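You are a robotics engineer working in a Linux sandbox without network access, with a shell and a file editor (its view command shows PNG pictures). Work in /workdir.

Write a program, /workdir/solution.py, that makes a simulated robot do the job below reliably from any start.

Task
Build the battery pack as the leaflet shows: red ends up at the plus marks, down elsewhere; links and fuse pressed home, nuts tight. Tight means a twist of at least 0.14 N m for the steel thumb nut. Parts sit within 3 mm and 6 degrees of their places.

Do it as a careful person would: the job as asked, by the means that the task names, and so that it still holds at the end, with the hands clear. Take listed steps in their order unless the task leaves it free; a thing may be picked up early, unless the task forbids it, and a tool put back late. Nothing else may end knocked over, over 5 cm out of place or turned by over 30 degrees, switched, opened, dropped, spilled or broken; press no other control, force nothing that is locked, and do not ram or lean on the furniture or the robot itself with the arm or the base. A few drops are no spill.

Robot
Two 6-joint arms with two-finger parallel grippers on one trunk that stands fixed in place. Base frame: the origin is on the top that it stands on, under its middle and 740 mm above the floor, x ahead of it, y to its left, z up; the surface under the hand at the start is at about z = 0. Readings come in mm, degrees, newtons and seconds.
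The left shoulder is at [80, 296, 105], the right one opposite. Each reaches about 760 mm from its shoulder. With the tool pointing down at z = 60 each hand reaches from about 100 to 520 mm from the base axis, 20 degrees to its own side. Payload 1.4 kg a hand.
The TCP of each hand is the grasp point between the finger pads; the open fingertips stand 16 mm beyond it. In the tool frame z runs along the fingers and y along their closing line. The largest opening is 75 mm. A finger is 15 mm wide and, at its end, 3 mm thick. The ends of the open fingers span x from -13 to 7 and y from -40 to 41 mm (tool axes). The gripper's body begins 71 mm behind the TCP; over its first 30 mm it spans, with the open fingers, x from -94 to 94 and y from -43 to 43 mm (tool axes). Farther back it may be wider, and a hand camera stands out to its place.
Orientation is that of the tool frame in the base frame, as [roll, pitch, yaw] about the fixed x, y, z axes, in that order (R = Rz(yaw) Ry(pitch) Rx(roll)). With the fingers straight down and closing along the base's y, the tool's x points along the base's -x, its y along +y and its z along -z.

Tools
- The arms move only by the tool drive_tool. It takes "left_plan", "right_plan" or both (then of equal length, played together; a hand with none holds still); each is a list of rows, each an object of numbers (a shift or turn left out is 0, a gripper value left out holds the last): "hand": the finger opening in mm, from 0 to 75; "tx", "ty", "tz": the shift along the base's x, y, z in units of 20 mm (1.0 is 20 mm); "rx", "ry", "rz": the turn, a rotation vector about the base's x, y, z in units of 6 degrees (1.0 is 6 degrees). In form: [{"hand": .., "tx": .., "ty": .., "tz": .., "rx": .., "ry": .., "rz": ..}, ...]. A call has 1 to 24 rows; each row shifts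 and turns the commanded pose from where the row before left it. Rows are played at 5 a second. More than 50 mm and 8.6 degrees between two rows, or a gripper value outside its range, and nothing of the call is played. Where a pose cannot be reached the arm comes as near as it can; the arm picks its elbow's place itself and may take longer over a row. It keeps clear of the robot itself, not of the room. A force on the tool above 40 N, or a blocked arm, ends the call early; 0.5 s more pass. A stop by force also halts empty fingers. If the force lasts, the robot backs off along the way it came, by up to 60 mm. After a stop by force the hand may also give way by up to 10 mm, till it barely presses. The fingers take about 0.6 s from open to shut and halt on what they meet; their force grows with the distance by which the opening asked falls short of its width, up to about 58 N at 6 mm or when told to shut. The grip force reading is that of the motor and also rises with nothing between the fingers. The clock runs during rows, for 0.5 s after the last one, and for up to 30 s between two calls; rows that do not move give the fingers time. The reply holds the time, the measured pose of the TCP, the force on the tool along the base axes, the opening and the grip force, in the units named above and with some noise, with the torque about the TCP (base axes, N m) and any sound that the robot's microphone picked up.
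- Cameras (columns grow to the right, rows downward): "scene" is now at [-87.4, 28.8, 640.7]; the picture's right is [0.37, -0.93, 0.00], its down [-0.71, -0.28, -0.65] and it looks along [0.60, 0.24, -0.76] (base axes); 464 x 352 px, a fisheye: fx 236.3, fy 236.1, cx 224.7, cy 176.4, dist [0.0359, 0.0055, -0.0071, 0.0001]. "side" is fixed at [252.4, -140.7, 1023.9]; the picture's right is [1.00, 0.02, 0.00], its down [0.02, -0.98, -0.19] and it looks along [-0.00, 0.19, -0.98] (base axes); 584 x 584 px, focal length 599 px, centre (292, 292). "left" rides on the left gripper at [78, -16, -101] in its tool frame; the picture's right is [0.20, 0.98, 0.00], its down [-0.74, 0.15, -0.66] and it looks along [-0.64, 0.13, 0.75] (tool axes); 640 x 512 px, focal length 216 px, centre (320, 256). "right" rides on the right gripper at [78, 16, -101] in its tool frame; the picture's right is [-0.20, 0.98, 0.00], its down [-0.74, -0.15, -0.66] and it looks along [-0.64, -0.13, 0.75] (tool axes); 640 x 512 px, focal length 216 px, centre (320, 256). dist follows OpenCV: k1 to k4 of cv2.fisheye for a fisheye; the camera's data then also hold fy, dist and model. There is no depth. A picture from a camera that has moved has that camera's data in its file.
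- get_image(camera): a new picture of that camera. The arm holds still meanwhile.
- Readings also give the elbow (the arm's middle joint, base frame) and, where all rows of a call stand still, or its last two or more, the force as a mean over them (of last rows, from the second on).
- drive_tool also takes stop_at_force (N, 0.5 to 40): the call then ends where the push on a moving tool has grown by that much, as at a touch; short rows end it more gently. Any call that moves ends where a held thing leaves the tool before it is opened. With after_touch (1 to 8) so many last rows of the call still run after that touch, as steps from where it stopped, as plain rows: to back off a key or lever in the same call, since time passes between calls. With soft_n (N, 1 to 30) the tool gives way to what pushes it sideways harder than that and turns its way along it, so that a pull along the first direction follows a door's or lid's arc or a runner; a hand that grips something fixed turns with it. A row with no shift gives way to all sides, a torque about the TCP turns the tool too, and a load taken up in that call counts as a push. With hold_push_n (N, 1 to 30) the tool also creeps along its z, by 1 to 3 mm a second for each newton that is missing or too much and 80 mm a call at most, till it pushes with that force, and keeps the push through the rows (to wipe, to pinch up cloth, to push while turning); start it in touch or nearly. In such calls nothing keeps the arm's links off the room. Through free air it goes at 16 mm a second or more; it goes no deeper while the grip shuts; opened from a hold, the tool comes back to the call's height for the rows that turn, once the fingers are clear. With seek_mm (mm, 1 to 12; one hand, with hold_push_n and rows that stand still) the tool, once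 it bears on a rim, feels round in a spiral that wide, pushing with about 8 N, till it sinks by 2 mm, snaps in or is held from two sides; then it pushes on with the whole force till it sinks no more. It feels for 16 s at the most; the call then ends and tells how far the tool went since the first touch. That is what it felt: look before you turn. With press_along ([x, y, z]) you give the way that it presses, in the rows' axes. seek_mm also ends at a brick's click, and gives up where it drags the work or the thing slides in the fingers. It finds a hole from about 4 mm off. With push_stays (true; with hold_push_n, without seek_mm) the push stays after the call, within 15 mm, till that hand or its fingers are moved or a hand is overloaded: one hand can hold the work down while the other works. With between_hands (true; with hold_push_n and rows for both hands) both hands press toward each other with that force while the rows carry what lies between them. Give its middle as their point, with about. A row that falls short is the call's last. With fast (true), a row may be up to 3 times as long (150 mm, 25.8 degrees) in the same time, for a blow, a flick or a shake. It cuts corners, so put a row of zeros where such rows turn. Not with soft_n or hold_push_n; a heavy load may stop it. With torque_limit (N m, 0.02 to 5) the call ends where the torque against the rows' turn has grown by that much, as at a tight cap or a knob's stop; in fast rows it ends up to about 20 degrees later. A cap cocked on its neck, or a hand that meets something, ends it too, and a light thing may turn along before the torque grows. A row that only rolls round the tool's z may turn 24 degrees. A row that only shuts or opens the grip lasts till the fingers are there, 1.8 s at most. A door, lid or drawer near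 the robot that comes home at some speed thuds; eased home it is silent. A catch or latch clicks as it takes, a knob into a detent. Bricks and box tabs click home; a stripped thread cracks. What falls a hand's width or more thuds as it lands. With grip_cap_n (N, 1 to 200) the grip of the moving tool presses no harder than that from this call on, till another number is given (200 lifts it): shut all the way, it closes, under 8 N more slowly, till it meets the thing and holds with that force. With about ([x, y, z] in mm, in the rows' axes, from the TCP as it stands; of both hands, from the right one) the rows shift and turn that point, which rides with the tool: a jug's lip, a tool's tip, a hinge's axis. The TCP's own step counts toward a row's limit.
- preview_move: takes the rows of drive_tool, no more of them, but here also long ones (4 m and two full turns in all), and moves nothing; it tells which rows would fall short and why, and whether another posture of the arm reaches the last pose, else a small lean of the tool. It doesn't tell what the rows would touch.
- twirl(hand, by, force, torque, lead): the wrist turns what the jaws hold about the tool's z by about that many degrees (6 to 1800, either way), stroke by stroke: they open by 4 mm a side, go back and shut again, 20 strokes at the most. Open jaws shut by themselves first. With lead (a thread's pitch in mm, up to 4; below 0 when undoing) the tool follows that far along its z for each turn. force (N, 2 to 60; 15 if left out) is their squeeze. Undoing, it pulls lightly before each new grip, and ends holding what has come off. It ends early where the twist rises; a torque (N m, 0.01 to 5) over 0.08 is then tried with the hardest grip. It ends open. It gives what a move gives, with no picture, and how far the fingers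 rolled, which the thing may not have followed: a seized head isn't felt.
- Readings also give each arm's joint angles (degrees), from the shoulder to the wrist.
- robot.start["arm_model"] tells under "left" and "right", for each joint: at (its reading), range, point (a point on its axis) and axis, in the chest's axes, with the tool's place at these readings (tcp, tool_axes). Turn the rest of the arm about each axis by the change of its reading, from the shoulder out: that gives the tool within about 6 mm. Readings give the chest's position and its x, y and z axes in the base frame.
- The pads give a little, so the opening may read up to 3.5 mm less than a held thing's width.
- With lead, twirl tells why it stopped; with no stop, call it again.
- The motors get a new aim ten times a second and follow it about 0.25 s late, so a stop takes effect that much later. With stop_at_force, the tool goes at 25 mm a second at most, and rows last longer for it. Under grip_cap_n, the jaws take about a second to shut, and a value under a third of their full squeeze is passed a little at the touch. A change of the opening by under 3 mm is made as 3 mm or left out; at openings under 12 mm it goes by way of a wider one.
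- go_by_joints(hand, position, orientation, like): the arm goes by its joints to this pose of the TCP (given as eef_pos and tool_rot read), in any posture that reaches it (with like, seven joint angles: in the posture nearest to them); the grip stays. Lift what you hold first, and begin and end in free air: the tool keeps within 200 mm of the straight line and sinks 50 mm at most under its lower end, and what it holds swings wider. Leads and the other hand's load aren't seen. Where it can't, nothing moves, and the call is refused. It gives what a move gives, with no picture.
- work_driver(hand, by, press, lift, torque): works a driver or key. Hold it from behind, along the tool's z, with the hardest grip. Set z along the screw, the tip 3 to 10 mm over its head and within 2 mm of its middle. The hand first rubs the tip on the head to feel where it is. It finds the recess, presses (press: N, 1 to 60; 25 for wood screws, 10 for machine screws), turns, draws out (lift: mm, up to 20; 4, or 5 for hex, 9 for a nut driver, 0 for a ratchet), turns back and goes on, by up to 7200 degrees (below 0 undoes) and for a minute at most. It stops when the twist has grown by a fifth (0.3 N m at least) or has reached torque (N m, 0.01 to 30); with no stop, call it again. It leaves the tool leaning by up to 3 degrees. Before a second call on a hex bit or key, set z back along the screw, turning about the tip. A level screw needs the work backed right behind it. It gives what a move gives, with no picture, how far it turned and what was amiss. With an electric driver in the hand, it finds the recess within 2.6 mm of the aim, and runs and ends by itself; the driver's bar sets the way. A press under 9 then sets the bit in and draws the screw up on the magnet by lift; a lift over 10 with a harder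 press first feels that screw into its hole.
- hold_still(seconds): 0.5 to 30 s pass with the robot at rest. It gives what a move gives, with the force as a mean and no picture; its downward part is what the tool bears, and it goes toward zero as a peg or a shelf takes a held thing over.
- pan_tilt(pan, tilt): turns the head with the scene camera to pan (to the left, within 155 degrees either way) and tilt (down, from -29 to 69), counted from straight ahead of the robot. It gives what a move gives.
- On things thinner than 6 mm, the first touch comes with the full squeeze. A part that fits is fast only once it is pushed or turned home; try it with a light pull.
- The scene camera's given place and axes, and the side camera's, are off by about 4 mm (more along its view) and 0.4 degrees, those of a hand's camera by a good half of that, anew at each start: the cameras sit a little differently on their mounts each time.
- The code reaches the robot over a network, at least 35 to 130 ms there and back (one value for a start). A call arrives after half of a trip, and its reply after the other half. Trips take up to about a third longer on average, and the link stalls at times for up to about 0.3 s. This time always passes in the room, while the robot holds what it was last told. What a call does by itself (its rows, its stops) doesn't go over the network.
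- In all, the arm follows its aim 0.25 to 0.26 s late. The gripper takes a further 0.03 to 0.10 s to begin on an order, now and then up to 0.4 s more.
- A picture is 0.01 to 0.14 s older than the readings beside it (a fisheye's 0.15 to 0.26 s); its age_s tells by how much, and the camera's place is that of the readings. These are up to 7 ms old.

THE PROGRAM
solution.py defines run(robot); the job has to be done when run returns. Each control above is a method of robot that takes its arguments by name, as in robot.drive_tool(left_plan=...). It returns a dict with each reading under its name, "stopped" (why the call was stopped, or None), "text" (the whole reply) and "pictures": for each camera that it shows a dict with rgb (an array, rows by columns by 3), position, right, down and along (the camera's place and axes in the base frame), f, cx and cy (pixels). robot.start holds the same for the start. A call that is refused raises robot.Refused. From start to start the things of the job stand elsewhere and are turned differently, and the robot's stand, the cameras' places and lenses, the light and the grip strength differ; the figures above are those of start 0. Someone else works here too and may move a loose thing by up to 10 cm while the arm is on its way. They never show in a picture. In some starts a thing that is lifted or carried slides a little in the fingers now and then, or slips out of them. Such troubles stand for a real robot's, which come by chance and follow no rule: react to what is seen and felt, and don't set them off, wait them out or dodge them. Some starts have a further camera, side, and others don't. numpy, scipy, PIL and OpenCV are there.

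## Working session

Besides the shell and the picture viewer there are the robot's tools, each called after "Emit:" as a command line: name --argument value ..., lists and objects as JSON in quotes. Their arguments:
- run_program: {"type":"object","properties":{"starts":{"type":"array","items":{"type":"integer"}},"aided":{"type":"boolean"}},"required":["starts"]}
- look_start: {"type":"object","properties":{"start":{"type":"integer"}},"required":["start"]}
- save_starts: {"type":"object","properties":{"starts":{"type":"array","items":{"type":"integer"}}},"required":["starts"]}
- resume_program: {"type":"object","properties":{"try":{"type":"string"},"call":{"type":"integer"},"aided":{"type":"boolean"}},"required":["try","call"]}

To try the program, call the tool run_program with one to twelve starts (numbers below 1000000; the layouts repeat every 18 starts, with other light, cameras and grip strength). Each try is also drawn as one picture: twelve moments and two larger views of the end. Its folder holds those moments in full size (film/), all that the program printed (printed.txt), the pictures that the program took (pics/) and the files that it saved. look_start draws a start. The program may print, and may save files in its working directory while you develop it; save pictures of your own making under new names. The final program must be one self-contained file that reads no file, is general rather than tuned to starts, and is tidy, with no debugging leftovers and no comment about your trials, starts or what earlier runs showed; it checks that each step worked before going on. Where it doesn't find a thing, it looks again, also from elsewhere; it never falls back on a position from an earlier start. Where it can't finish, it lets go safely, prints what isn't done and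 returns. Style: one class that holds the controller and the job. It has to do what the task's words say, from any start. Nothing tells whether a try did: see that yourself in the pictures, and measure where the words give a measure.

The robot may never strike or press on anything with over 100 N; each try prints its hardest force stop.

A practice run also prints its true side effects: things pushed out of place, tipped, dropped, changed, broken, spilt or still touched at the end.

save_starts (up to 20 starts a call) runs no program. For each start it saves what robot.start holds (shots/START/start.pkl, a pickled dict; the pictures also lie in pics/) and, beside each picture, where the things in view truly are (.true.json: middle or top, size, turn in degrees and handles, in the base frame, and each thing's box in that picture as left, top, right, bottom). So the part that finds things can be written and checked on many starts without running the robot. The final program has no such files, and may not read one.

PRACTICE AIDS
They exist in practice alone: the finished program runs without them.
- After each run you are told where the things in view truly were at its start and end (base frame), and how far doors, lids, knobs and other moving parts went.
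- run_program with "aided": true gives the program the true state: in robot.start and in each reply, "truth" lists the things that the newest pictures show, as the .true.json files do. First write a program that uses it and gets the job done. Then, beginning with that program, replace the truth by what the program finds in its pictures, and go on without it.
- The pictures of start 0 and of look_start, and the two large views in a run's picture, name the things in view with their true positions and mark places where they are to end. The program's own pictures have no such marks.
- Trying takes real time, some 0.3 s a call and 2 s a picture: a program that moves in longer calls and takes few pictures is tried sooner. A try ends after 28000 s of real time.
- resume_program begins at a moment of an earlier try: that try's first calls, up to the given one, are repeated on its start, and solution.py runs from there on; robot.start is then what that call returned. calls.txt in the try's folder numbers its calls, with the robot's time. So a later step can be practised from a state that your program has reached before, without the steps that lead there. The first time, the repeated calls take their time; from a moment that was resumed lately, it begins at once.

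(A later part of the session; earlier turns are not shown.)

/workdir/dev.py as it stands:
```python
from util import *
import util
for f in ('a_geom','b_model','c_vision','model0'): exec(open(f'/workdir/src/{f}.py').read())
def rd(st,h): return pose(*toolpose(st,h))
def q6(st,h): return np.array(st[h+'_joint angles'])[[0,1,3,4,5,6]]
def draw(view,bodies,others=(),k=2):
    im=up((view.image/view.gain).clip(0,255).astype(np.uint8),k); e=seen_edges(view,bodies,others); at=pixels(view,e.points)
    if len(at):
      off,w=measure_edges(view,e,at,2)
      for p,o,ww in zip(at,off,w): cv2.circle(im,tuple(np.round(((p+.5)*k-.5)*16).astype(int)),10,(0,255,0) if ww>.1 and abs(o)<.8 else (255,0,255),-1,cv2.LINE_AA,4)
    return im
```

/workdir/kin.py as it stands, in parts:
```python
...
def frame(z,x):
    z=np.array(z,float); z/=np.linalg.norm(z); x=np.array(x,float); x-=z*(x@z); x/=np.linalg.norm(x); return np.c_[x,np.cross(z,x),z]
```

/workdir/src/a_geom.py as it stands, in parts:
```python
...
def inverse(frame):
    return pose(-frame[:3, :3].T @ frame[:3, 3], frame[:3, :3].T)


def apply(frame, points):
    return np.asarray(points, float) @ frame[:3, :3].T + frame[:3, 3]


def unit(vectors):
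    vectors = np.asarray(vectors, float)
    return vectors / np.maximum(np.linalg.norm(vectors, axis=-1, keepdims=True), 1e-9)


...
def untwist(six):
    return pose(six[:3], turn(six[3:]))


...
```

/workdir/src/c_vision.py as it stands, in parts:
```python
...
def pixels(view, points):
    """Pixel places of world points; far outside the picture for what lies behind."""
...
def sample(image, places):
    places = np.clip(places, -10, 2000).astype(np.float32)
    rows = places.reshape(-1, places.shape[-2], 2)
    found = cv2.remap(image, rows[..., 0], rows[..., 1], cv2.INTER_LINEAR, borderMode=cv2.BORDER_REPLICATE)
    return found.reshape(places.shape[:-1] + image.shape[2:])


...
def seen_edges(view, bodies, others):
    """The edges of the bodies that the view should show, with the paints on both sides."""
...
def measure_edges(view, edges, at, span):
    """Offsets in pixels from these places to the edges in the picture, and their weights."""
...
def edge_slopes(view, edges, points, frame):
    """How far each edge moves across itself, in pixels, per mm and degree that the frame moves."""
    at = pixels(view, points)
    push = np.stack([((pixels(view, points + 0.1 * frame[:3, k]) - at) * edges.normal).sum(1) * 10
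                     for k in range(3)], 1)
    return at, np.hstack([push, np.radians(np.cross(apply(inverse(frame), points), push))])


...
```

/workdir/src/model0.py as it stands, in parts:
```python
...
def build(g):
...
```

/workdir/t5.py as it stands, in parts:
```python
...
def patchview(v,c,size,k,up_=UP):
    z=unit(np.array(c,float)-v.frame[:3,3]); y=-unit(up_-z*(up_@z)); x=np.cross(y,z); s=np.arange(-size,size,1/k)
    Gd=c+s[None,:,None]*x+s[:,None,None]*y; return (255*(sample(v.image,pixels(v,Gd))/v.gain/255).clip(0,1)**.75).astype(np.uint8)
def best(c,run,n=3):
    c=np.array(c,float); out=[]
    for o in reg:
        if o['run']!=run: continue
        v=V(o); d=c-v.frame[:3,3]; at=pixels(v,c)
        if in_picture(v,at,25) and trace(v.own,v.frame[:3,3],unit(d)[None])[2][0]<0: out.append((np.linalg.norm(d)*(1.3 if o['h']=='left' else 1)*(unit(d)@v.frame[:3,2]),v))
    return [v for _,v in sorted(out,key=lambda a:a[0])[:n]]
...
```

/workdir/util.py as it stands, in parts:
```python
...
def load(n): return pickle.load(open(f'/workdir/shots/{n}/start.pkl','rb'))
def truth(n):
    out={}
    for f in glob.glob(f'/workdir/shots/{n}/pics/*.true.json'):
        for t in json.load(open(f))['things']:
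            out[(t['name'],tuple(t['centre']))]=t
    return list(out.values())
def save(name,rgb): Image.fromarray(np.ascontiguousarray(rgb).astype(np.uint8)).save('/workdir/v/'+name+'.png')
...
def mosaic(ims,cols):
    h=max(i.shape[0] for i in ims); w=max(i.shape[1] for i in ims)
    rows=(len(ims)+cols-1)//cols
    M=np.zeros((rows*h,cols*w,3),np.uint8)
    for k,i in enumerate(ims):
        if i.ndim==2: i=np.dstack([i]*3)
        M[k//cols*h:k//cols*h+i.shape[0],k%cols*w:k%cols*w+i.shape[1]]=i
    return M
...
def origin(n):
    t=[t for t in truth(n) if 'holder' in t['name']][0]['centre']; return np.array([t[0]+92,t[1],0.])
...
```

```bash
cd /workdir; cat t1.py; echo ------; cat t3.py; echo -----; cat t4.py; echo ------; cat t5.py; echo -----; cat ex.py; echo ----; cat solution.py; ls v runs; ls runs/005_start11 | head -20
```

```text
from dev import *
import time
B=build(G); out=[]; ims=[]
for run,n in (('005_start11',11),('005_start29',11),('005_start5',5)):
  L=pics(run); W=shift(*-origin(n))
  for i,l in enumerate(L):
    if i<18: continue
    h=l[1]; P=l[2]['pictures'][h]; tool=W@rd(l[3],h); v=make_view(P,W@camera_frame(P)); mount=inverse(tool)@v.frame
    grip=gripper(l[3][h+'_width']); v.own=[(grip,tool)]; t=time.time()
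    v.gain[:]=1
    f=best_shift(v,B,[],tool,grid(0,0,0,(7,13),(7,13),(6,7)),4)
    def rebase(f):
        global tool
        tool=tool@inverse(f)@tool; v.frame=tool@mount; v.own=[(grip,tool)]
    rebase(f); rebase(best_shift(v,B,[],tool,grid((8,5),(8,5),(8,3),(2,3),(2,3),(2,3)),3))
    balance(v,seen_edges(v,B,[]))
    r=align([v],B,[],tool,[10,10,10,5,5,5],(8,6,4,3,2,2)); rebase(r.frame)
    e=twist(inverse(W@rd(l[3],h))@tool)
    if i%6==0: print(run,i,h,np.round(e,1),'%.2f %d %.1fs'%(r.score,r.count,time.time()-t))
    out.append(dict(run=run,n=n,i=i,h=h,tool=tool,mount=mount,score=r.score,cover=r.cover,st=l[3],gain=v.gain,cmd=l[4][h]))
    if i in (20,50) and n==11: ims.append(draw(v,B,k=1.5))
pickle.dump(out,open('reg.pkl','wb')); save('a',mosaic(ims,2)); print(np.sort([o['score'] for o in out]).round(2)[::6])
------
from dev import *
np.set_printoptions(linewidth=200,suppress=True,precision=2)
reg=pickle.load(open('reg.pkl','rb'))
def grav(h,q):
    T,C,A=chain(h,q); pts=[(C[1]+C[2])/2,(C[2]+C[3])/2,C[3],C[4],apply(T,[-40,0,-90])]; m=[1.4,1.0,.45,.4,.9]; first=[1,2,2,4,5]
    return np.array([sum(mm*9.81*np.cross(p-C[j],[0,0,-1])@A[j]/1000 for p,mm,f in zip(pts,m,first) if j<=f) for j in range(6)])
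def jac(h,q):
    T,C,A=chain(h,q); R=T[:3,:3]
    return np.array([np.r_[R.T@np.radians(np.cross(A[j],T[:3,3]-C[j])),R.T@A[j]] for j in range(6)]).T
for key in sorted({(o['run'],o['h']) for o in reg}):
    O=[o for o in reg if (o['run'],o['h'])==key]; h=key[1]
    rows=[]
    for o in O:
        W=shift(*-origin(o['n'])); q=q6(o['st'],h); T=rd(o['st'],h); q=joints_for(h,T); tr=inverse(W)@o['tool']
        qc=joints_for(h,pose(*o['cmd']))
        rows.append((q,twist(inverse(T)@tr),jac(h,q),grav(h,q),qc-q,T,joints_for(h,tr)-q))
    wt=np.array([1,1,1,4,4,4.])
    def basej(T): R=T[:3,:3]; return np.array([np.r_[R.T@e,0,0,0] for e in np.eye(3)]+[np.r_[R.T@np.radians(np.cross(e,T[:3,3]-ARM_FOOT[h])),R.T@e] for e in np.eye(3)[:2]]).T
    mods={'off':lambda q,J,g,l,T:[J],'off+mount':lambda q,J,g,l,T:[J,np.eye(6)],'+grav':lambda q,J,g,l,T:[J,np.eye(6),(J*g)[:,1:]],
     '+grav+lag':lambda q,J,g,l,T:[J,np.eye(6),(J*g)[:,1:],J*l],'+grav+lag+sg':lambda q,J,g,l,T:[J,np.eye(6),(J*g)[:,1:],J*l,(J*np.tanh(g/.1))[:,3:]],
     '+grav+lag+sg+scale':lambda q,J,g,l,T:[J,np.eye(6),(J*g)[:,1:],J*l,(J*np.tanh(g/.1))[:,3:],J*(q-[30,30,80,50,90,0])/57],
     '+all+base':lambda q,J,g,l,T:[J,np.eye(6),(J*g)[:,1:],J*l,(J*np.tanh(g/.1))[:,3:],J*(q-[30,30,80,50,90,0])/57,basej(T)]}
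    print(key)
    for name,f in mods.items():
        A=np.vstack([np.hstack(f(q,J,g,l,T))*wt[:,None] for q,e,J,g,l,T,_ in rows]); b=np.concatenate([r[1]*wt for r in rows])
        x=np.linalg.solve(A.T@A+.01*np.eye(A.shape[1]),A.T@b); r=(b-A@x).reshape(-1,6)/wt
        print('  ',name,r.std(0)); 
        if name in ('+grav+lag+sg',): print('       off',x[:6],'mount',x[6:12],'grav',x[12:17],'lag',x[17:23],x[23:])
-----
from dev import *
from scipy.optimize import least_squares
np.set_printoptions(linewidth=220,suppress=True,precision=2)
reg=pickle.load(open('reg.pkl','rb'))
def grav(h,q):
    T,C,A=chain(h,q); pts=[(C[1]+C[2])/2,(C[2]+C[3])/2,C[3],C[4],apply(T,[-40,0,-90])]; m=[1.4,1.0,.45,.4,.9]; first=[1,2,2,4,5]
    return np.array([sum(mm*9.81*np.cross(p-C[j],[0,0,-1])@A[j]/1000 for p,mm,f in zip(pts,m,first) if j<=f) for j in range(6)])
MID=np.array([30,30,80,50,90,0])
for key in sorted({(o['run'],o['h']) for o in reg}):
    O=[o for o in reg if (o['run'],o['h'])==key]; h=key[1]; print(key)
    D=[]
    for o in O:
        W=shift(*-origin(o['n'])); T=rd(o['st'],h); q=joints_for(h,T); D.append((q,grav(h,q),inverse(W)@o['tool'],joints_for(h,pose(*o['cmd']))-q))
    sig=dict(off=[4]*6,mount=[2,2,2,.3,.3,.3],tilt=[2,2],bs=[3,3,3],grav=[.5]*6,scale=[1]*6,lag=[.3]*6,sg=[.3]*6,sin2=[.5]*6,cos2=[.5]*6)
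    for use in (['off','mount','tilt','grav'],['off','mount','tilt','grav','bs'],['off','mount','tilt','grav','bs','scale'],['off','mount','tilt','grav','bs','scale','lag'],['off','mount','tilt','grav','bs','scale','sg'],['off','mount','tilt','grav','bs','scale','sin2','cos2']):
        s=np.concatenate([sig[u] for u in use]); ix=np.cumsum([0]+[len(sig[u]) for u in use])
        def res(x):
            p={k:np.zeros(len(v)) for k,v in sig.items()}; p.update({u:x[a:b] for u,a,b in zip(use,ix,ix[1:])}); out=[]
            Bs=pose(ARM_FOOT[h]+p['bs'],turn([*p['tilt'],0]))@shift(*-ARM_FOOT[h])
            for q,g,tr,l in D:
                T=Bs@chain(h,q+p['off']+p['grav']*g+p['scale']*(q-MID)/57+p['lag']*l+p['sg']*np.tanh(g/.1)+p['sin2']*np.sin(np.radians(2*q))+p['cos2']*np.cos(np.radians(2*q)))[0]@untwist(p['mount'])
                out.append(twist(inverse(T)@tr)/[.3,.3,.3,.07,.07,.07])
            return np.r_[np.concatenate(out),x/s]
        r=least_squares(res,np.zeros(len(s)),max_nfev=6); rr=r.fun[:-len(s)].reshape(-1,6)*[.3,.3,.3,.07,.07,.07]
        print('  ',use[4:],rr.std(0),'logev %.0f'%(-r.cost-.5*np.linalg.slogdet(r.jac.T@r.jac*np.outer(s,s))[1]))
        if len(use)==6: print('      ',{u:r.x[a:b].round(2).tolist() for u,a,b in zip(use,ix,ix[1:])})
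------
from dev import *
reg=pickle.load(open('reg.pkl','rb')); Ls={r:pics(r) for r in {o['run'] for o in reg}}
def V(o):
    l=Ls[o['run']][o['i']]; h=o['h']; v=make_view(l[2]['pictures'][h],o['tool']@o['mount']); v.gain=o['gain']; v.own=[(gripper(o['st'][h+'_width']),o['tool'])]; return v
def patchview(v,c,size,k,up_=UP):
    z=unit(np.array(c,float)-v.frame[:3,3]); y=-unit(up_-z*(up_@z)); x=np.cross(y,z); s=np.arange(-size,size,1/k)
    Gd=c+s[None,:,None]*x+s[:,None,None]*y; return (255*(sample(v.image,pixels(v,Gd))/v.gain/255).clip(0,1)**.75).astype(np.uint8)
def best(c,run,n=3):
    c=np.array(c,float); out=[]
    for o in reg:
        if o['run']!=run: continue
        v=V(o); d=c-v.frame[:3,3]; at=pixels(v,c)
        if in_picture(v,at,25) and trace(v.own,v.frame[:3,3],unit(d)[None])[2][0]<0: out.append((np.linalg.norm(d)*(1.3 if o['h']=='left' else 1)*(unit(d)@v.frame[:3,2]),v))
    return [v for _,v in sorted(out,key=lambda a:a[0])[:n]]
if __name__=='__main__':
  ims=[]
  for c,size in (((0,-72,70),55),((-21,-318,7),30),((-129,-165,17),30),((-28,-248,12),20),((47,-205,17),15),((102,-175,17),18),((80,-38,24),20),((80,10,25),40)):
    ims+= [patchview(v,np.array(c,float),size,150/size) for v in best(c,'005_start29',3)]
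  save('a',mosaic(ims,6))
-----
import sys; sys.path.insert(0,'/workdir')
import pickle,time
from kin import *
class X:
    def __init__(s,robot):
        s.r=robot; s.last=robot.start; s.log=[]; s.cmd={h:s.pose(h) for h in SIGN}
    def pose(s,h):
        return np.array(s.last[h+'_eef_pos']), Rot.from_euler('xyz',s.last[h+'_tool_rot'],degrees=True).as_matrix()
    def drive(s,**k):
        t=time.time(); s.last=s.r.drive_tool(**k); s.log.append(('drive',k,{a:b for a,b in s.last.items() if a!='pictures'}))
        if s.last['stopped']: print('STOP',s.last['stopped'])
        s.dt=time.time()-t
    def go(s,h,p,R,hand=None,tail=1):
        q=ik(h,p,R)
        if not ok(q): print('unreachable',p,q); return False
        p0,R0=s.cmd[h]; d=np.array(p)-p0; w=Rot.from_matrix(R@R0.T).as_rotvec(degrees=True)
        n=int(max(np.linalg.norm(d)/30,np.linalg.norm(w)/7))+1
        row=dict(zip(['tx','ty','tz','rx','ry','rz'],map(float,[*(d/n/20),*(w/n/6)])))
        if hand is not None: row['hand']=hand
        s.drive(**{h+'_plan':[row]*n+[{}]*tail})
        s.cmd[h]=(np.array(p,float),R) if not s.last['stopped'] else s.pose(h)
        p1,R1=s.pose(h); print(h,'want',np.round(p,1),'err',np.round(p1-p,1),np.round(Rot.from_matrix(R1@R.T).as_rotvec(degrees=True),1),'dq',np.round(j6(s.last[h+'_joint angles'])-q,1),s.last[h+'_ft_force'],'%.1fs t=%.1f'%(s.dt,s.last['time']))
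        return True
    def pic(s,c):
        t=time.time(); r=s.r.get_image(camera=c); s.log.append(('pic',c,r,{a:b for a,b in s.last.items() if a!='pictures'},dict(s.cmd))); print('pic %d %.1fs'%(sum(l[0]=='pic' for l in s.log)-1,time.time()-t)); return r
    def dump(s): pickle.dump(s.log,open('log.pkl','wb'))
----
import sys; sys.path.insert(0,'/workdir')
from ex import *
import io,contextlib
def run(robot):
  with open('out.txt','w') as f, contextlib.redirect_stdout(f):
    x=X(robot); h='right'
    P=np.array([330,-150,100.]); R=Rz(30)@DOWN
    x.go(h,P,R)
    for i in range(3): x.go(h,P,R,tail=0)
    for ax in range(3):
        print('axis',ax)
        for s in (1,2,3,4,5,4,3,2,1,0,-1,-2):
            p=P.copy(); p[ax]+=s; x.go(h,p,R,tail=0)
    print('touch')
    x.go(h,[200,-200,60],DOWN,hand=0,tail=3)
    def show(t): print(t,x.last['time'],x.last['right_eef_pos'],x.last['right_tool_rot'],x.last['right_ft_force'],x.last.get('right_mean force'),x.last['stopped'],'%.1fs'%x.dt)
    x.drive(right_plan=[{'tz':-.25}]*12,stop_at_force=6); show('sf6'); print(x.last['text'])
    x.drive(right_plan=[{}]*3); show('still')
    x.drive(right_plan=[{'tz':-.25}]*12,stop_at_force=10); show('sf10')
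    x.drive(right_plan=[{}]*3); show('still')
    for i in range(8): x.drive(right_plan=[{'tz':-.1},{},{}]); show('down2')
    x.drive(right_plan=[{'tz':.5}]*3+[{}]); show('up30')
    x.drive(right_plan=[{}]*10,hold_push_n=10); show('hp10'); print(x.last['text'])
    x.drive(right_plan=[{}]*3); show('still')
    x.drive(right_plan=[{}]*10,hold_push_n=25); show('hp25')
    x.drive(right_plan=[{}]*3); show('still')
    x.drive(right_plan=[{'tz':.2}]*2+[{}]); show('up8')
    x.drive(right_plan=[{}]*4,hold_push_n=10,seek_mm=3); show('seek'); print(x.last['text'])
    x.drive(right_plan=[{'tz':.5}]*3+[{}]); show('up30')
    x.dump()
runs:
002_start1
003_start11
005_start11
005_start29
005_start5
006_start5

v:
a.png
b.png
sides0.png
sides1.png
calls.txt
film
film.png
log.pkl
pics
printed.txt
solution.py
```

View /workdir/start0/pics/000_side.png

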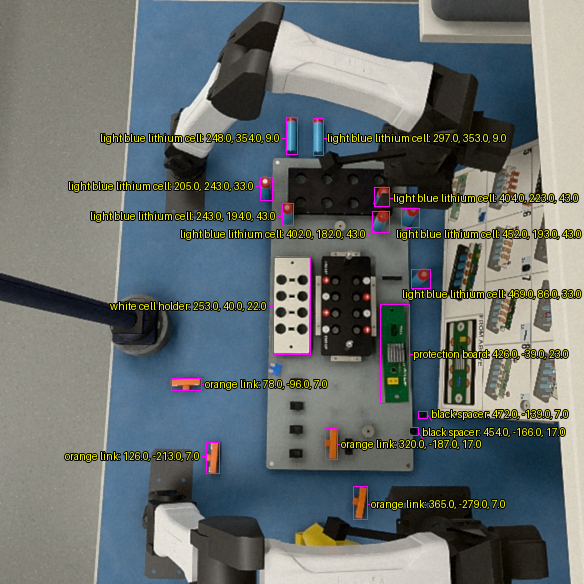

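View /workdir/start0/pics/000_scene.png

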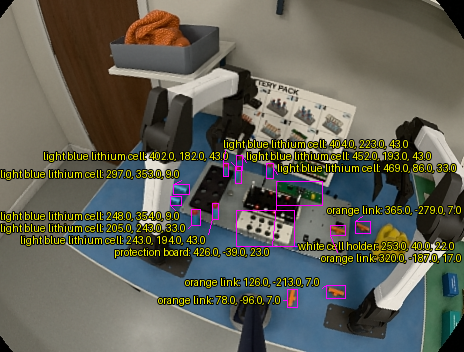

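```bash
cd /workdir; python t5.py; python - <<'E'
from util import *
for n in range(18):
    O=origin(n); T=truth(n)
    s={}
    for t in T:
        k=t['name'].split()[-1]
        if k in('holder',): continue
        c=np.array(t['centre'])-O
        s.setdefault(k,[]).append('%d,%d,%d'%tuple(c)+('' if k in('cell','spacer','nut') else '/%s'%t.get('turn')))
    print(n,O[:2],' | '.join(k+': '+' '.join(v) for k,v in s.items()))
print(truth(0)[:3])
E
```

```text
0 [345.  40.] cell: -97,314,9 -48,313,9 -140,203,33 -102,154,43 107,153,43 57,142,43 124,46,33 59,183,43 | spacer: 127,-179,7 109,-206,17 | board: 81,-79,23/None | link: -25,-227,17/None 20,-319,7/None -267,-136,7/None -219,-253,7/None
1 [295. -10.] cell: -21,136,43 121,235,33 -51,287,33 -60,153,43 13,227,43 126,122,33 87,141,43 69,105,43 | spacer: 69,-175,17 32,-200,17 | board: 80,0,25/None | link: -140,-138,13/None 43,-290,12/None -19,-313,7/None -150,-248,12/None
2 [295. -60.] cell: -138,276,33 29,289,33 -127,228,43 -121,142,43 136,199,33 26,132,43 93,211,43 133,162,33 | spacer: 138,41,7 71,110,17 | board: 80,0,25/None | link: -229,-104,7/None 39,-323,7/None -56,-128,17/None | nut: 37,-200,17
3 [ 345. -160.] cell: -121,168,43 -33,183,43 -123,251,43 -104,133,43 13,227,43 -12,114,43 22,120,43 98,162,43 | spacer: 123,-135,7 42,-213,17 | board: 115,43,16/None | link: -58,-139,17/None -7,-280,7/None -196,-174,7/None -128,-372,7/None
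4 [345. -10.] cell: -118,239,43 -170,196,9 -144,307,9 13,265,43 124,187,33 82,133,43 103,-113,43 133,134,33 | spacer: 131,44,7 108,-218,17 | board: 80,0,25/None | link: -151,-176,12/None -2,-292,9/None -27,-195,17/None -145,-259,12/None
5 [295.  90.] cell: -57,112,43 -110,151,43 -144,200,33 79,286,33 -12,111,43 134,201,33 64,113,43 121,121,33 | spacer: 85,-128,17 85,-211,17 | board: 80,0,25/None | link: 57,-342,7/None -227,-176,7/None -110,-163,17/None -49,-290,9/None
6 [345. -60.] cell: -83,114,43 -113,244,43 1,311,9 -172,174,9 100,164,43 109,218,43 12,227,43 149,113,9 | spacer: 33,-203,17 0,-197,17 | board: 120,-78,14/None | link: 9,-263,17/None -120,-137,17/None -62,-122,17/None -176,-271,7/None
7 [ 295. -110.] cell: -9,290,33 -29,120,43 -123,138,43 -73,125,43 13,227,43 105,230,43 101,145,43 15,149,43 | spacer: 122,-200,7 131,-15,7 | board: 80,0,25/None | link: 38,-243,17/None -57,-193,17/None -24,-319,7/None -117,-290,7/None
8 [345. 140.] cell: -132,281,33 -91,257,43 -47,314,9 27,262,43 62,150,43 103,168,43 -3,136,43 131,91,33 | spacer: 42,-210,17 119,-225,6 | board: 80,0,25/None | link: -50,-185,17/None -31,-283,7/None -209,-204,7/None -168,-288,7/None
9 [345.  40.] cell: -21,144,43 -117,229,43 59,286,33 -121,143,43 132,114,33 20,145,43 105,166,43 127,-54,33 | spacer: 107,-226,17 90,-175,17 | board: 80,0,25/None | link: -236,-101,7/None -224,-188,7/None -38,-115,17/None -98,-284,13/None
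10 [345. -60.] cell: -175,232,9 -98,313,9 18,264,43 -46,281,33 127,149,33 -4,121,43 133,185,33 129,230,33 | spacer: 47,-145,17 35,-222,17 | board: 80,0,25/None | link: -169,-101,7/None -50,-185,17/None -152,-157,9/None -182,-243,7/None
11 [345. 140.] cell: 81,267,43 122,269,33 -122,258,43 -44,265,43 78,127,43 126,91,33 125,183,33 18,119,43 | spacer: 47,-205,17 82,-125,17 | board: 80,0,25/None | link: -249,-107,7/None -129,-165,17/None -21,-318,7/None -252,-270,7/None
12 [345. -60.] cell: -99,262,43 -103,104,43 123,238,33 -144,131,33 13,227,43 13,183,43 59,227,43 55,-113,43 | spacer: 116,177,7 102,-127,17 | board: 94,70,24/None | link: -207,-110,7/None -36,-147,17/None -28,-286,7/None -42,-333,7/None
13 [345.  40.] cell: -173,152,9 -83,116,43 37,281,33 -27,144,43 59,153,43 150,208,9 59,227,43 68,111,43 | spacer: -16,-186,17 47,-211,17 | board: 80,0,25/None | link: -137,-117,14/None -66,-152,17/None -238,-136,7/None -122,-318,7/None
14 [345. 140.] cell: -125,180,43 4,315,9 98,243,43 25,126,43 133,-46,33 125,90,33 142,138,15 | spacer: -5,-163,17 -12,144,17 | board: 80,0,25/None | link: -187,-100,7/None 48,-256,17/None -139,-202,14/None -253,-235,7/None | nut: 75,-137,17
15 [345.  40.] cell: -175,172,9 -49,257,43 98,243,43 21,284,33 13,227,43 128,-38,33 99,197,43 96,153,43 | spacer: 86,-162,17 58,134,17 | board: 80,0,25/None | link: -181,-210,7/None -16,-311,7/None -65,-180,17/None -134,-289,12/None
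16 [345. -60.] cell: -83,258,43 80,257,43 -102,132,43 -143,270,33 -19,139,43 16,-141,43 101,222,43 97,185,43 | spacer: 53,-136,17 91,-230,17 | board: 80,0,25/None | link: -113,-184,17/None -2,-340,7/None -57,-170,17/None -196,-211,7/None
17 [345.  40.] cell: -112,245,43 -106,151,43 39,289,33 111,284,33 59,227,43 9,142,43 50,126,43 132,27,33 | spacer: 99,64,17 66,75,17 | board: 92,-113,22/None | link: 54,-284,9/None -204,-101,7/None -143,-199,7/None -208,-245,7/None
[{'name': 'light blue lithium cell', 'centre': [248.0, 354.0, 9.0], 'size': [18.0, 18.0, 65.0], 'yaw': 0.0, 'tilt': 90, 'foot_top_z': [-2.0, 20.0], 'box': [495, 0, 601, 32]}, {'name': 'light blue lithium cell', 'centre': [297.0, 353.0, 9.0], 'size': [18.0, 18.0, 65.0], 'yaw': 0.0, 'tilt': 90, 'foot_top_z': [-2.0, 20.0], 'box': [454, 65, 539, 109]}, {'name': 'light blue lithium cell', 'centre': [205.0, 243.0, 33.0], 'size': [18.0, 18.0, 65.0], 'yaw': 61.0, 'tilt': 0, 'foot_top_z': [0.0, 65.0]}]
```

View /workdir/v/a.png

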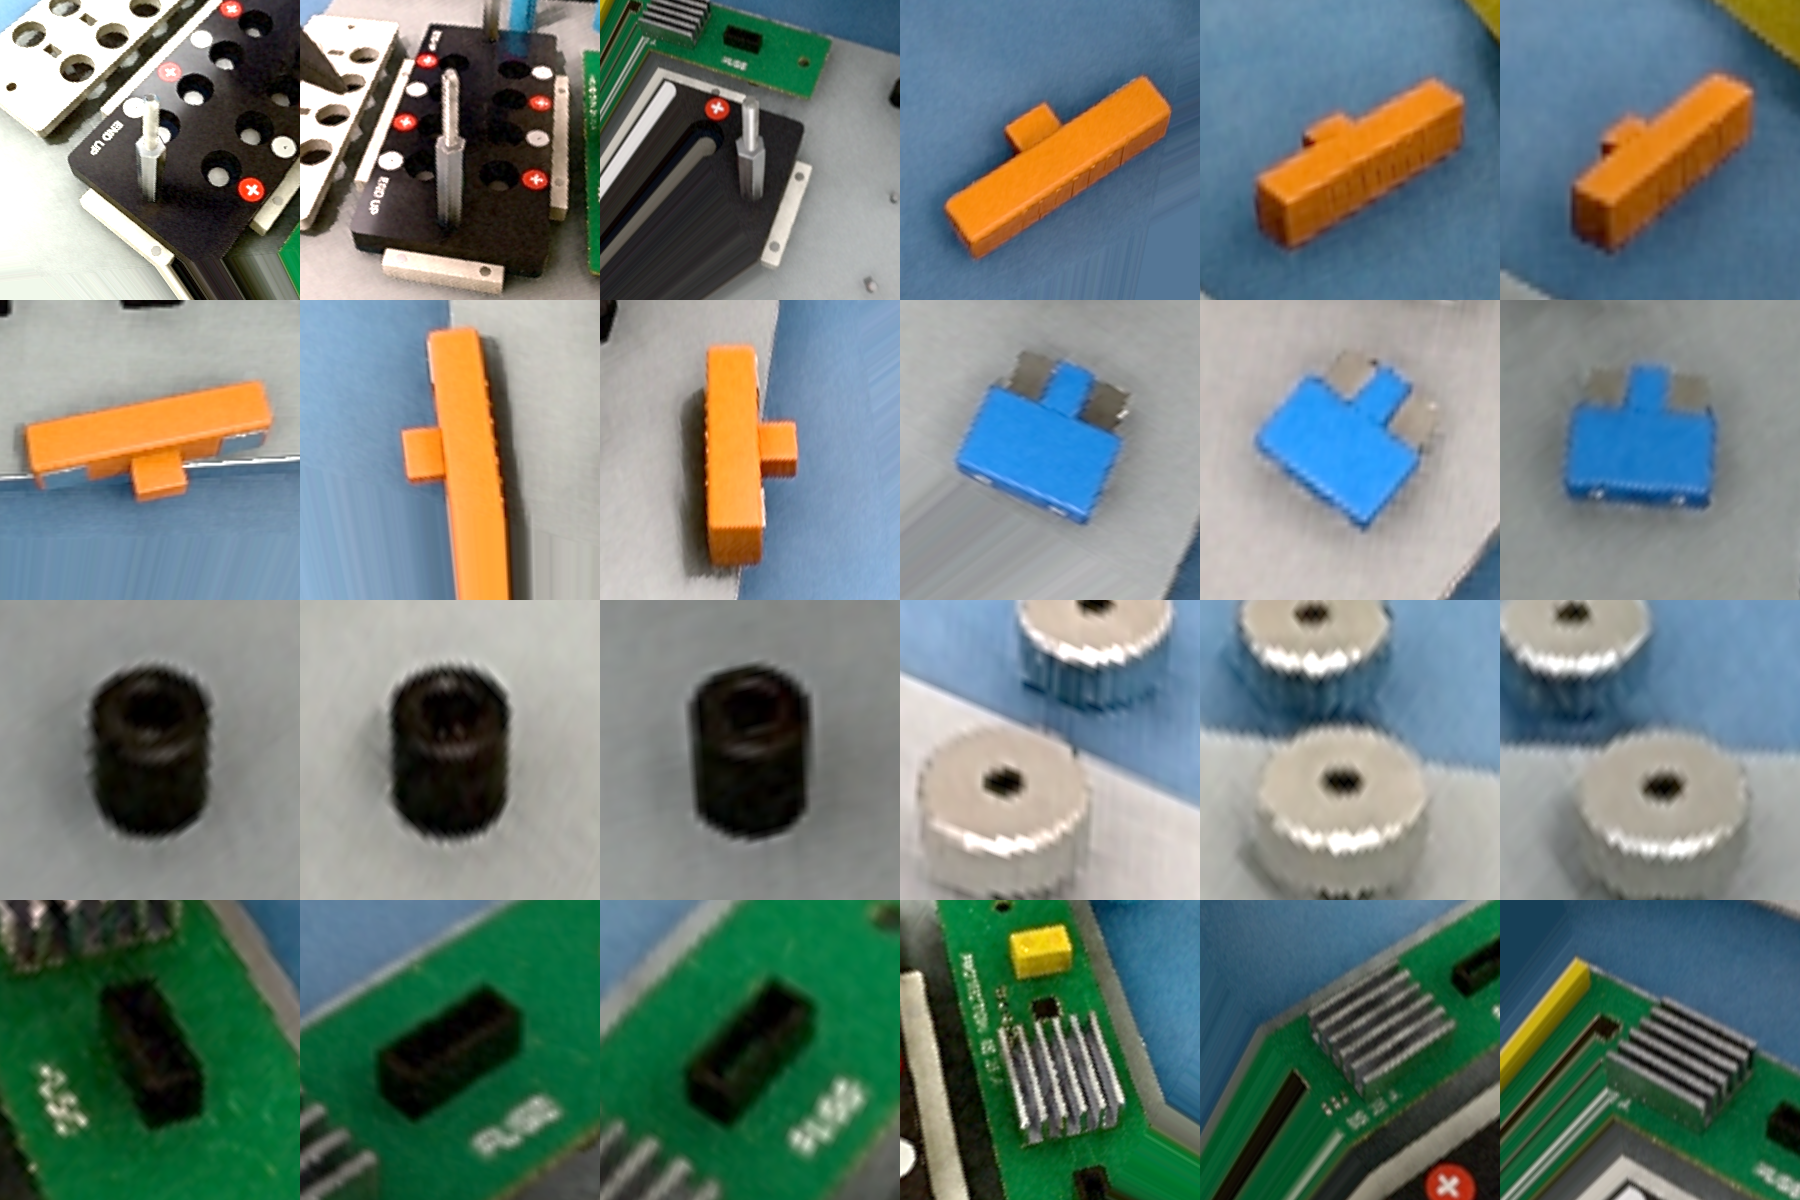

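```bash
cd /workdir; cat t2.py; python - <<'E'
import pickle; print({k:round(v,2) for k,v in pickle.load(open('/workdir/G.pkl','rb')).items()})
from util import *
seen=set()
for n in range(18):
  for t in truth(n):
    if t['name'] not in seen or 'board' in t['name'] and t['tilt']: seen.add(t['name']); print(n,t)
E
```

```text
from dev import *
import sys
reg=pickle.load(open('reg.pkl','rb')); Ls={r:pics(r) for r in {o['run'] for o in reg}}
g=dict(G); 
if os.path.exists('G.pkl'): g.update(pickle.load(open('G.pkl','rb')))
names=[k for k in g if k not in ('wx','ox','wz','kr','khx','khy','stz0','stz1','osr','lz0','kz0','hr','hx')]
cams=sorted({(o['run'],o['h']) for o in reg}); NP=len(names); NC=len(cams); K=5
camp=np.zeros((NC,K))
for it,span in enumerate((5,4,3,2.5,2,2,2)):
    B=build(g); D=[]
    for k in names:
        g2=dict(g); g2[k]+=.01; B2=build(g2); D.append([((b2[0].low-b[0].low)*100,(b2[0].high-b[0].high)*100) for b,b2 in zip(B,B2)])
    off0=np.cumsum([0]+[len(b[0].low) for b in B]); DL=np.array([np.vstack([x[0] for x in d]) for d in D]); DH=np.array([np.vstack([x[1] for x in d]) for d in D])
    LO=np.vstack([b[0].low+b[1][:3,3] for b in B]); HI=np.vstack([b[0].high+b[1][:3,3] for b in B])
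    N=NP+NC*K; H=np.zeros((N,N)); rhs=np.zeros(N); keep=[]; res=[]
    for o in reg:
        l=Ls[o['run']][o['i']]; h=o['h']; c=cams.index((o['run'],h)); v=make_view(l[2]['pictures'][h],o['tool']@o['mount']); v.gain=o['gain']; v.own=[(gripper(o['st'][h+'_width']),o['tool'])]
        v.f+=camp[c,1]; v.centre=v.centre+camp[c,2:4]
        e=seen_edges(v,B,[]); at,S=edge_slopes(v,e,e.points,o['tool']); off,w=measure_edges(v,e,at,span)
        sid=off0[e.body]+e.solid; fr=(e.points-LO[sid])/(HI[sid]-LO[sid]); dP=DL[:,sid]+fr*(DH[:,sid]-DL[:,sid])
        Jg=np.einsum('pnk,nk->np',dP,S[:,:3]@o['tool'][:3,:3].T)
        Jc=np.zeros((len(at),NC*K)); lum=(PALETTE[e.before].sum(1)-PALETTE[e.after].sum(1))/(PALETTE[e.before].sum(1)+PALETTE[e.after].sum(1))
        x=(at-v.centre)/v.f; xn=(x*e.normal).sum(1)
        Jc[:,c*K]=lum; Jc[:,c*K+1]=xn; Jc[:,c*K+2:c*K+4]=e.normal; Jc[:,c*K+4]=xn*(x**2).sum(1)
        off=off-lum*camp[c,0]-Jc[:,c*K+4]*camp[c,4]
        w=w/(1+(off/(span*.3))**2)**2; J=np.hstack([Jg,Jc]); A=(S.T*w)@S+1e-4*np.eye(6); Bm=(S.T*w)@J; a=S.T@(w*off)
        H+=(J.T*w)@J-Bm.T@np.linalg.solve(A,Bm); rhs+=J.T@(w*off)-Bm.T@np.linalg.solve(A,a); keep.append((A,Bm,a)); res.append(off[w>.1])
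    pw=np.ones(N)*.05
    for k,val in (('why',82),('ohy',82),('hy',14),('sty',72)): i=names.index(k); ww=1e5 if k=='hy' else 1; pw[i]=ww; rhs[i]+=ww*(val-g[k])
    d=np.linalg.solve(H+np.diag(pw),rhs)
    for k,x in zip(names,d): g[k]+=x
    camp+=d[NP:].reshape(NC,K)
    for o,(A,Bm,a) in zip(reg,keep): o['tool']=o['tool']@inverse(untwist(np.linalg.solve(A,a-Bm@d)))
    r=np.concatenate(res); print(it,len(r),np.median(abs(r)).round(3))
print({k:round(float(g[k]),2) for k in names}); print(cams); print(camp.round(2))
pickle.dump(g,open('G.pkl','wb')); pickle.dump(reg,open('reg.pkl','wb'))
{'px0': np.float64(-129.63), 'px1': np.float64(109.34), 'py': np.float64(269.47), 'bx': np.float64(42.09), 'by': np.float64(85.08), 'bz': np.float64(26.91), 'hx': 18, 'hy': np.float64(14.0), 'hr': 9.4, 'mx': np.float64(34.55), 'mr': np.float64(5.37), 'rx0': np.float64(43.21), 'rx1': np.float64(50.55), 'ry': np.float64(50.64), 'rz': np.float64(19.86), 'sx': np.float64(24.79), 'sy0': np.float64(86.13), 'sy1': np.float64(93.58), 'kx0': np.float64(-102.13), 'kx1': np.float64(82.13), 'ky0': np.float64(162.74), 'ky1': np.float64(247.15), 'kz': np.float64(21.91), 'kr': 9.7, 'khx': -79, 'khy': 183, 'lx': np.float64(-82.0), 'ly': np.float64(-129.93), 'lp': np.float64(38.01), 'lhx': np.float64(11.06), 'lhy': np.float64(7.1), 'lz': np.float64(17.91), 'fx': np.float64(3.93), 'fy': np.float64(-231.98), 'fhx': np.float64(6.02), 'fhy': np.float64(13.01), 'fz': np.float64(18.08), 'sty': np.float64(71.98), 'stz0': 70, 'stz1': 112, 'wz': 26, 'wr': np.float64(9.54), 'wsr': np.float64(2.91), 'wsx': np.float64(5.19), 'wsy': np.float64(3.18), 'wx': -92, 'ox': 80, 'pz0': np.float64(6.83), 'pz1': np.float64(9.85), 'wz0': np.float64(18.24), 'oz0': np.float64(19.68), 'whx': np.float64(29.84), 'why': np.float64(82.03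), 'ohx': np.float64(20.0), 'ohy': np.float64(82.09), 'whox': np.float64(18.01), 'lz0': 10, 'kz0': 10, 'oz': np.float64(19.74), 'osr': 3.3}
0 {'name': 'light blue lithium cell', 'centre': [248.0, 354.0, 9.0], 'size': [18.0, 18.0, 65.0], 'yaw': 0.0, 'tilt': 90, 'foot_top_z': [-2.0, 20.0], 'box': [495, 0, 601, 32]}
0 {'name': 'white cell holder', 'centre': [253.0, 40.0, 22.0], 'size': [164.0, 60.0, 8.0], 'yaw': -90.0, 'tilt': 0, 'foot_top_z': [18.0, 26.0]}
0 {'name': 'black spacer', 'centre': [472.0, -139.0, 7.0], 'size': [11.0, 11.0, 14.0], 'yaw': 28.0, 'tilt': 0, 'foot_top_z': [0.0, 14.0]}
0 {'name': 'protection board', 'centre': [426.0, -39.0, 23.0], 'size': [164.0, 40.0, 14.0], 'yaw': 93.0, 'tilt': 4, 'foot_top_z': [10.0, 36.0], 'box': [0, 134, 140, 195]}
0 {'name': 'orange link', 'centre': [320.0, -187.0, 17.0], 'size': [13.0, 48.0, 18.0], 'yaw': 177.0, 'tilt': 90, 'foot_top_z': [10.0, 23.0]}
2 {'name': 'steel thumb nut', 'centre': [332.0, -260.0, 17.0], 'size': [19.0, 19.0, 14.0], 'yaw': 150.0, 'tilt': 0, 'foot_top_z': [10.0, 24.0]}
3 {'name': 'protection board', 'centre': [460.0, -117.0, 16.0], 'size': [164.0, 40.0, 14.0], 'yaw': -89.0, 'tilt': 29, 'foot_top_z': [0.0, 32.0]}
6 {'name': 'protection board', 'centre': [465.0, -138.0, 14.0], 'size': [164.0, 40.0, 14.0], 'yaw': -94.0, 'tilt': 17, 'foot_top_z': [0.0, 28.0]}
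12 {'name': 'protection board', 'centre': [439.0, 10.0, 24.0], 'size': [164.0, 40.0, 14.0], 'yaw': -79.0, 'tilt': 5, 'foot_top_z': [10.0, 37.0], 'box': [0, 218, 115, 253]}
17 {'name': 'protection board', 'centre': [437.0, -73.0, 22.0], 'size': [164.0, 40.0, 14.0], 'yaw': 100.0, 'tilt': 3, 'foot_top_z': [10.0, 33.0], 'box': [0, 131, 109, 182]}
```

```bash
cd /workdir; cat > t6.py <<'E'
from t5 import *
B=build(pickle.load(open('G.pkl','rb')))
def fit(mk,g,frame,views,free,spans=(6,5,4,3,2,2,2,2),spread=(5,5,5,10,10,10),others=B):
    g=dict(g)
    for span in spans:
        S=mk(SimpleNamespace(**g)); DL=[];DH=[]
        for k in free:
            g2=dict(g); g2[k]+=.01; S2=mk(SimpleNamespace(**g2)); DL.append((S2.low-S.low)*100); DH.append((S2.high-S.high)*100)
        DL=np.array(DL); DH=np.array(DH); N=6+len(free); H=np.diag(np.r_[1/np.square(spread,dtype=float),np.ones(len(free))*.3]); rhs=np.zeros(N); res=[]
        for v in views:
            e=seen_edges(v,[(S,frame)],others)
            if not len(e.points): continue
            at,J=edge_slopes(v,e,e.points,frame); off,w=measure_edges(v,e,at,span); loc=apply(inverse(frame),e.points)
            fr=(loc-S.low[e.solid])/(S.high-S.low)[e.solid]; dP=DL[:,e.solid]+fr*(DH-DL)[:,e.solid]
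            J=np.hstack([J,np.einsum('pnk,nk->np',dP,J[:,:3])]); w=w/(1+(off/(span*.4))**2)**2
            H+=(J.T*w)@J; rhs+=J.T@(w*off); res.append(off[w>.1])
        d=np.linalg.solve(H,rhs); frame=frame@untwist(d[:6])
        for k,x in zip(free,d[6:]): g[k]+=x
    r=np.concatenate(res); print(len(r),np.median(abs(r)).round(2),{k:round(float(g[k]),2) for k in free},frame[:3,3].round(1),frame[:3,:3].T.round(2).tolist())
    return g,frame
def over(v,S,frame,size=30,k=5,c=None):
    c=frame[:3,3] if c is None else c; im=patchview(v,c,size,k); z=unit(c-v.frame[:3,3]); y=-unit(UP-z*z[2]); x=np.cross(y,z)
    e=seen_edges(v,[(S,frame)],[]); eye=v.frame[:3,3]; d=e.points-eye; p=eye+d*(((c-eye)@z)/(d@z))[:,None]-c
    for a,b in zip(p@x,p@y): cv2.circle(im,(int((a+size)*k),int((b+size)*k)),1,(0,255,0),-1)
    return im
def rect(v,O,U,V_,ur,vr,k,grid=5):
    us=np.arange(*ur,1/k); vs=np.arange(*vr,1/k); Gd=np.array(O,float)+us[None,:,None]*np.array(U)+vs[:,None,None]*np.array(V_)
    im=(255*(sample(v.image,pixels(v,Gd))/v.gain/255).clip(0,1)**.75).astype(np.uint8)
    for a in range(-200,200,grid):
        for b in range(-200,200,grid): cv2.circle(im,(int((a-ur[0])*k),int((b-vr[0])*k)),1,(255,0,255),-1)
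        if a%10==0: cv2.putText(im,str(a),(0,int((a-vr[0])*k)+4),0,.35,(255,0,0),1); cv2.putText(im,str(a),(int((a-ur[0])*k)-8,10),0,.35,(255,0,0),1)
    return im
def side(v,c,ur,zr,k):
    d=np.array([c[0],c[1],0])-v.frame[:3,3]; d[2]=0; U=np.cross(unit(d),UP); return rect(v,[c[0],c[1],0],U,[0,0,-1],ur,(-zr[1],-zr[0]),k)
if __name__=='__main__':
    R='005_start29'; ims=[]
    for run,c in ((R,(0,-72,90)),('005_start5',(0,-72,90)),('005_start11',(0,72,90)),('005_start11',(0,-72,90))):
        vs=sorted(best(c,run,14),key=lambda v:abs(unit(v.frame[:3,3]-c)[2]))[:2]
        ims+=[side(v,c,(-14,14),(55,120),6) for v in vs]
    a=mosaic(ims,8); ims=[]
    for c,z,s in (((-28,-248,12),14,17),((102,-175,17),24,17),((80,-39,24),27,17),((47,-205,17),24,17)):
        ims+=[rect(v,(c[0],c[1],z),(0,-1,0),(-1,0,0),(-s,s),(-s,s),6.5) for v in best(c,R,3)]
    save('a',np.vstack([a[:,:1326],mosaic(ims,6)[:,:1326]]))
E
python t6.py
```

```text
(no output)
```

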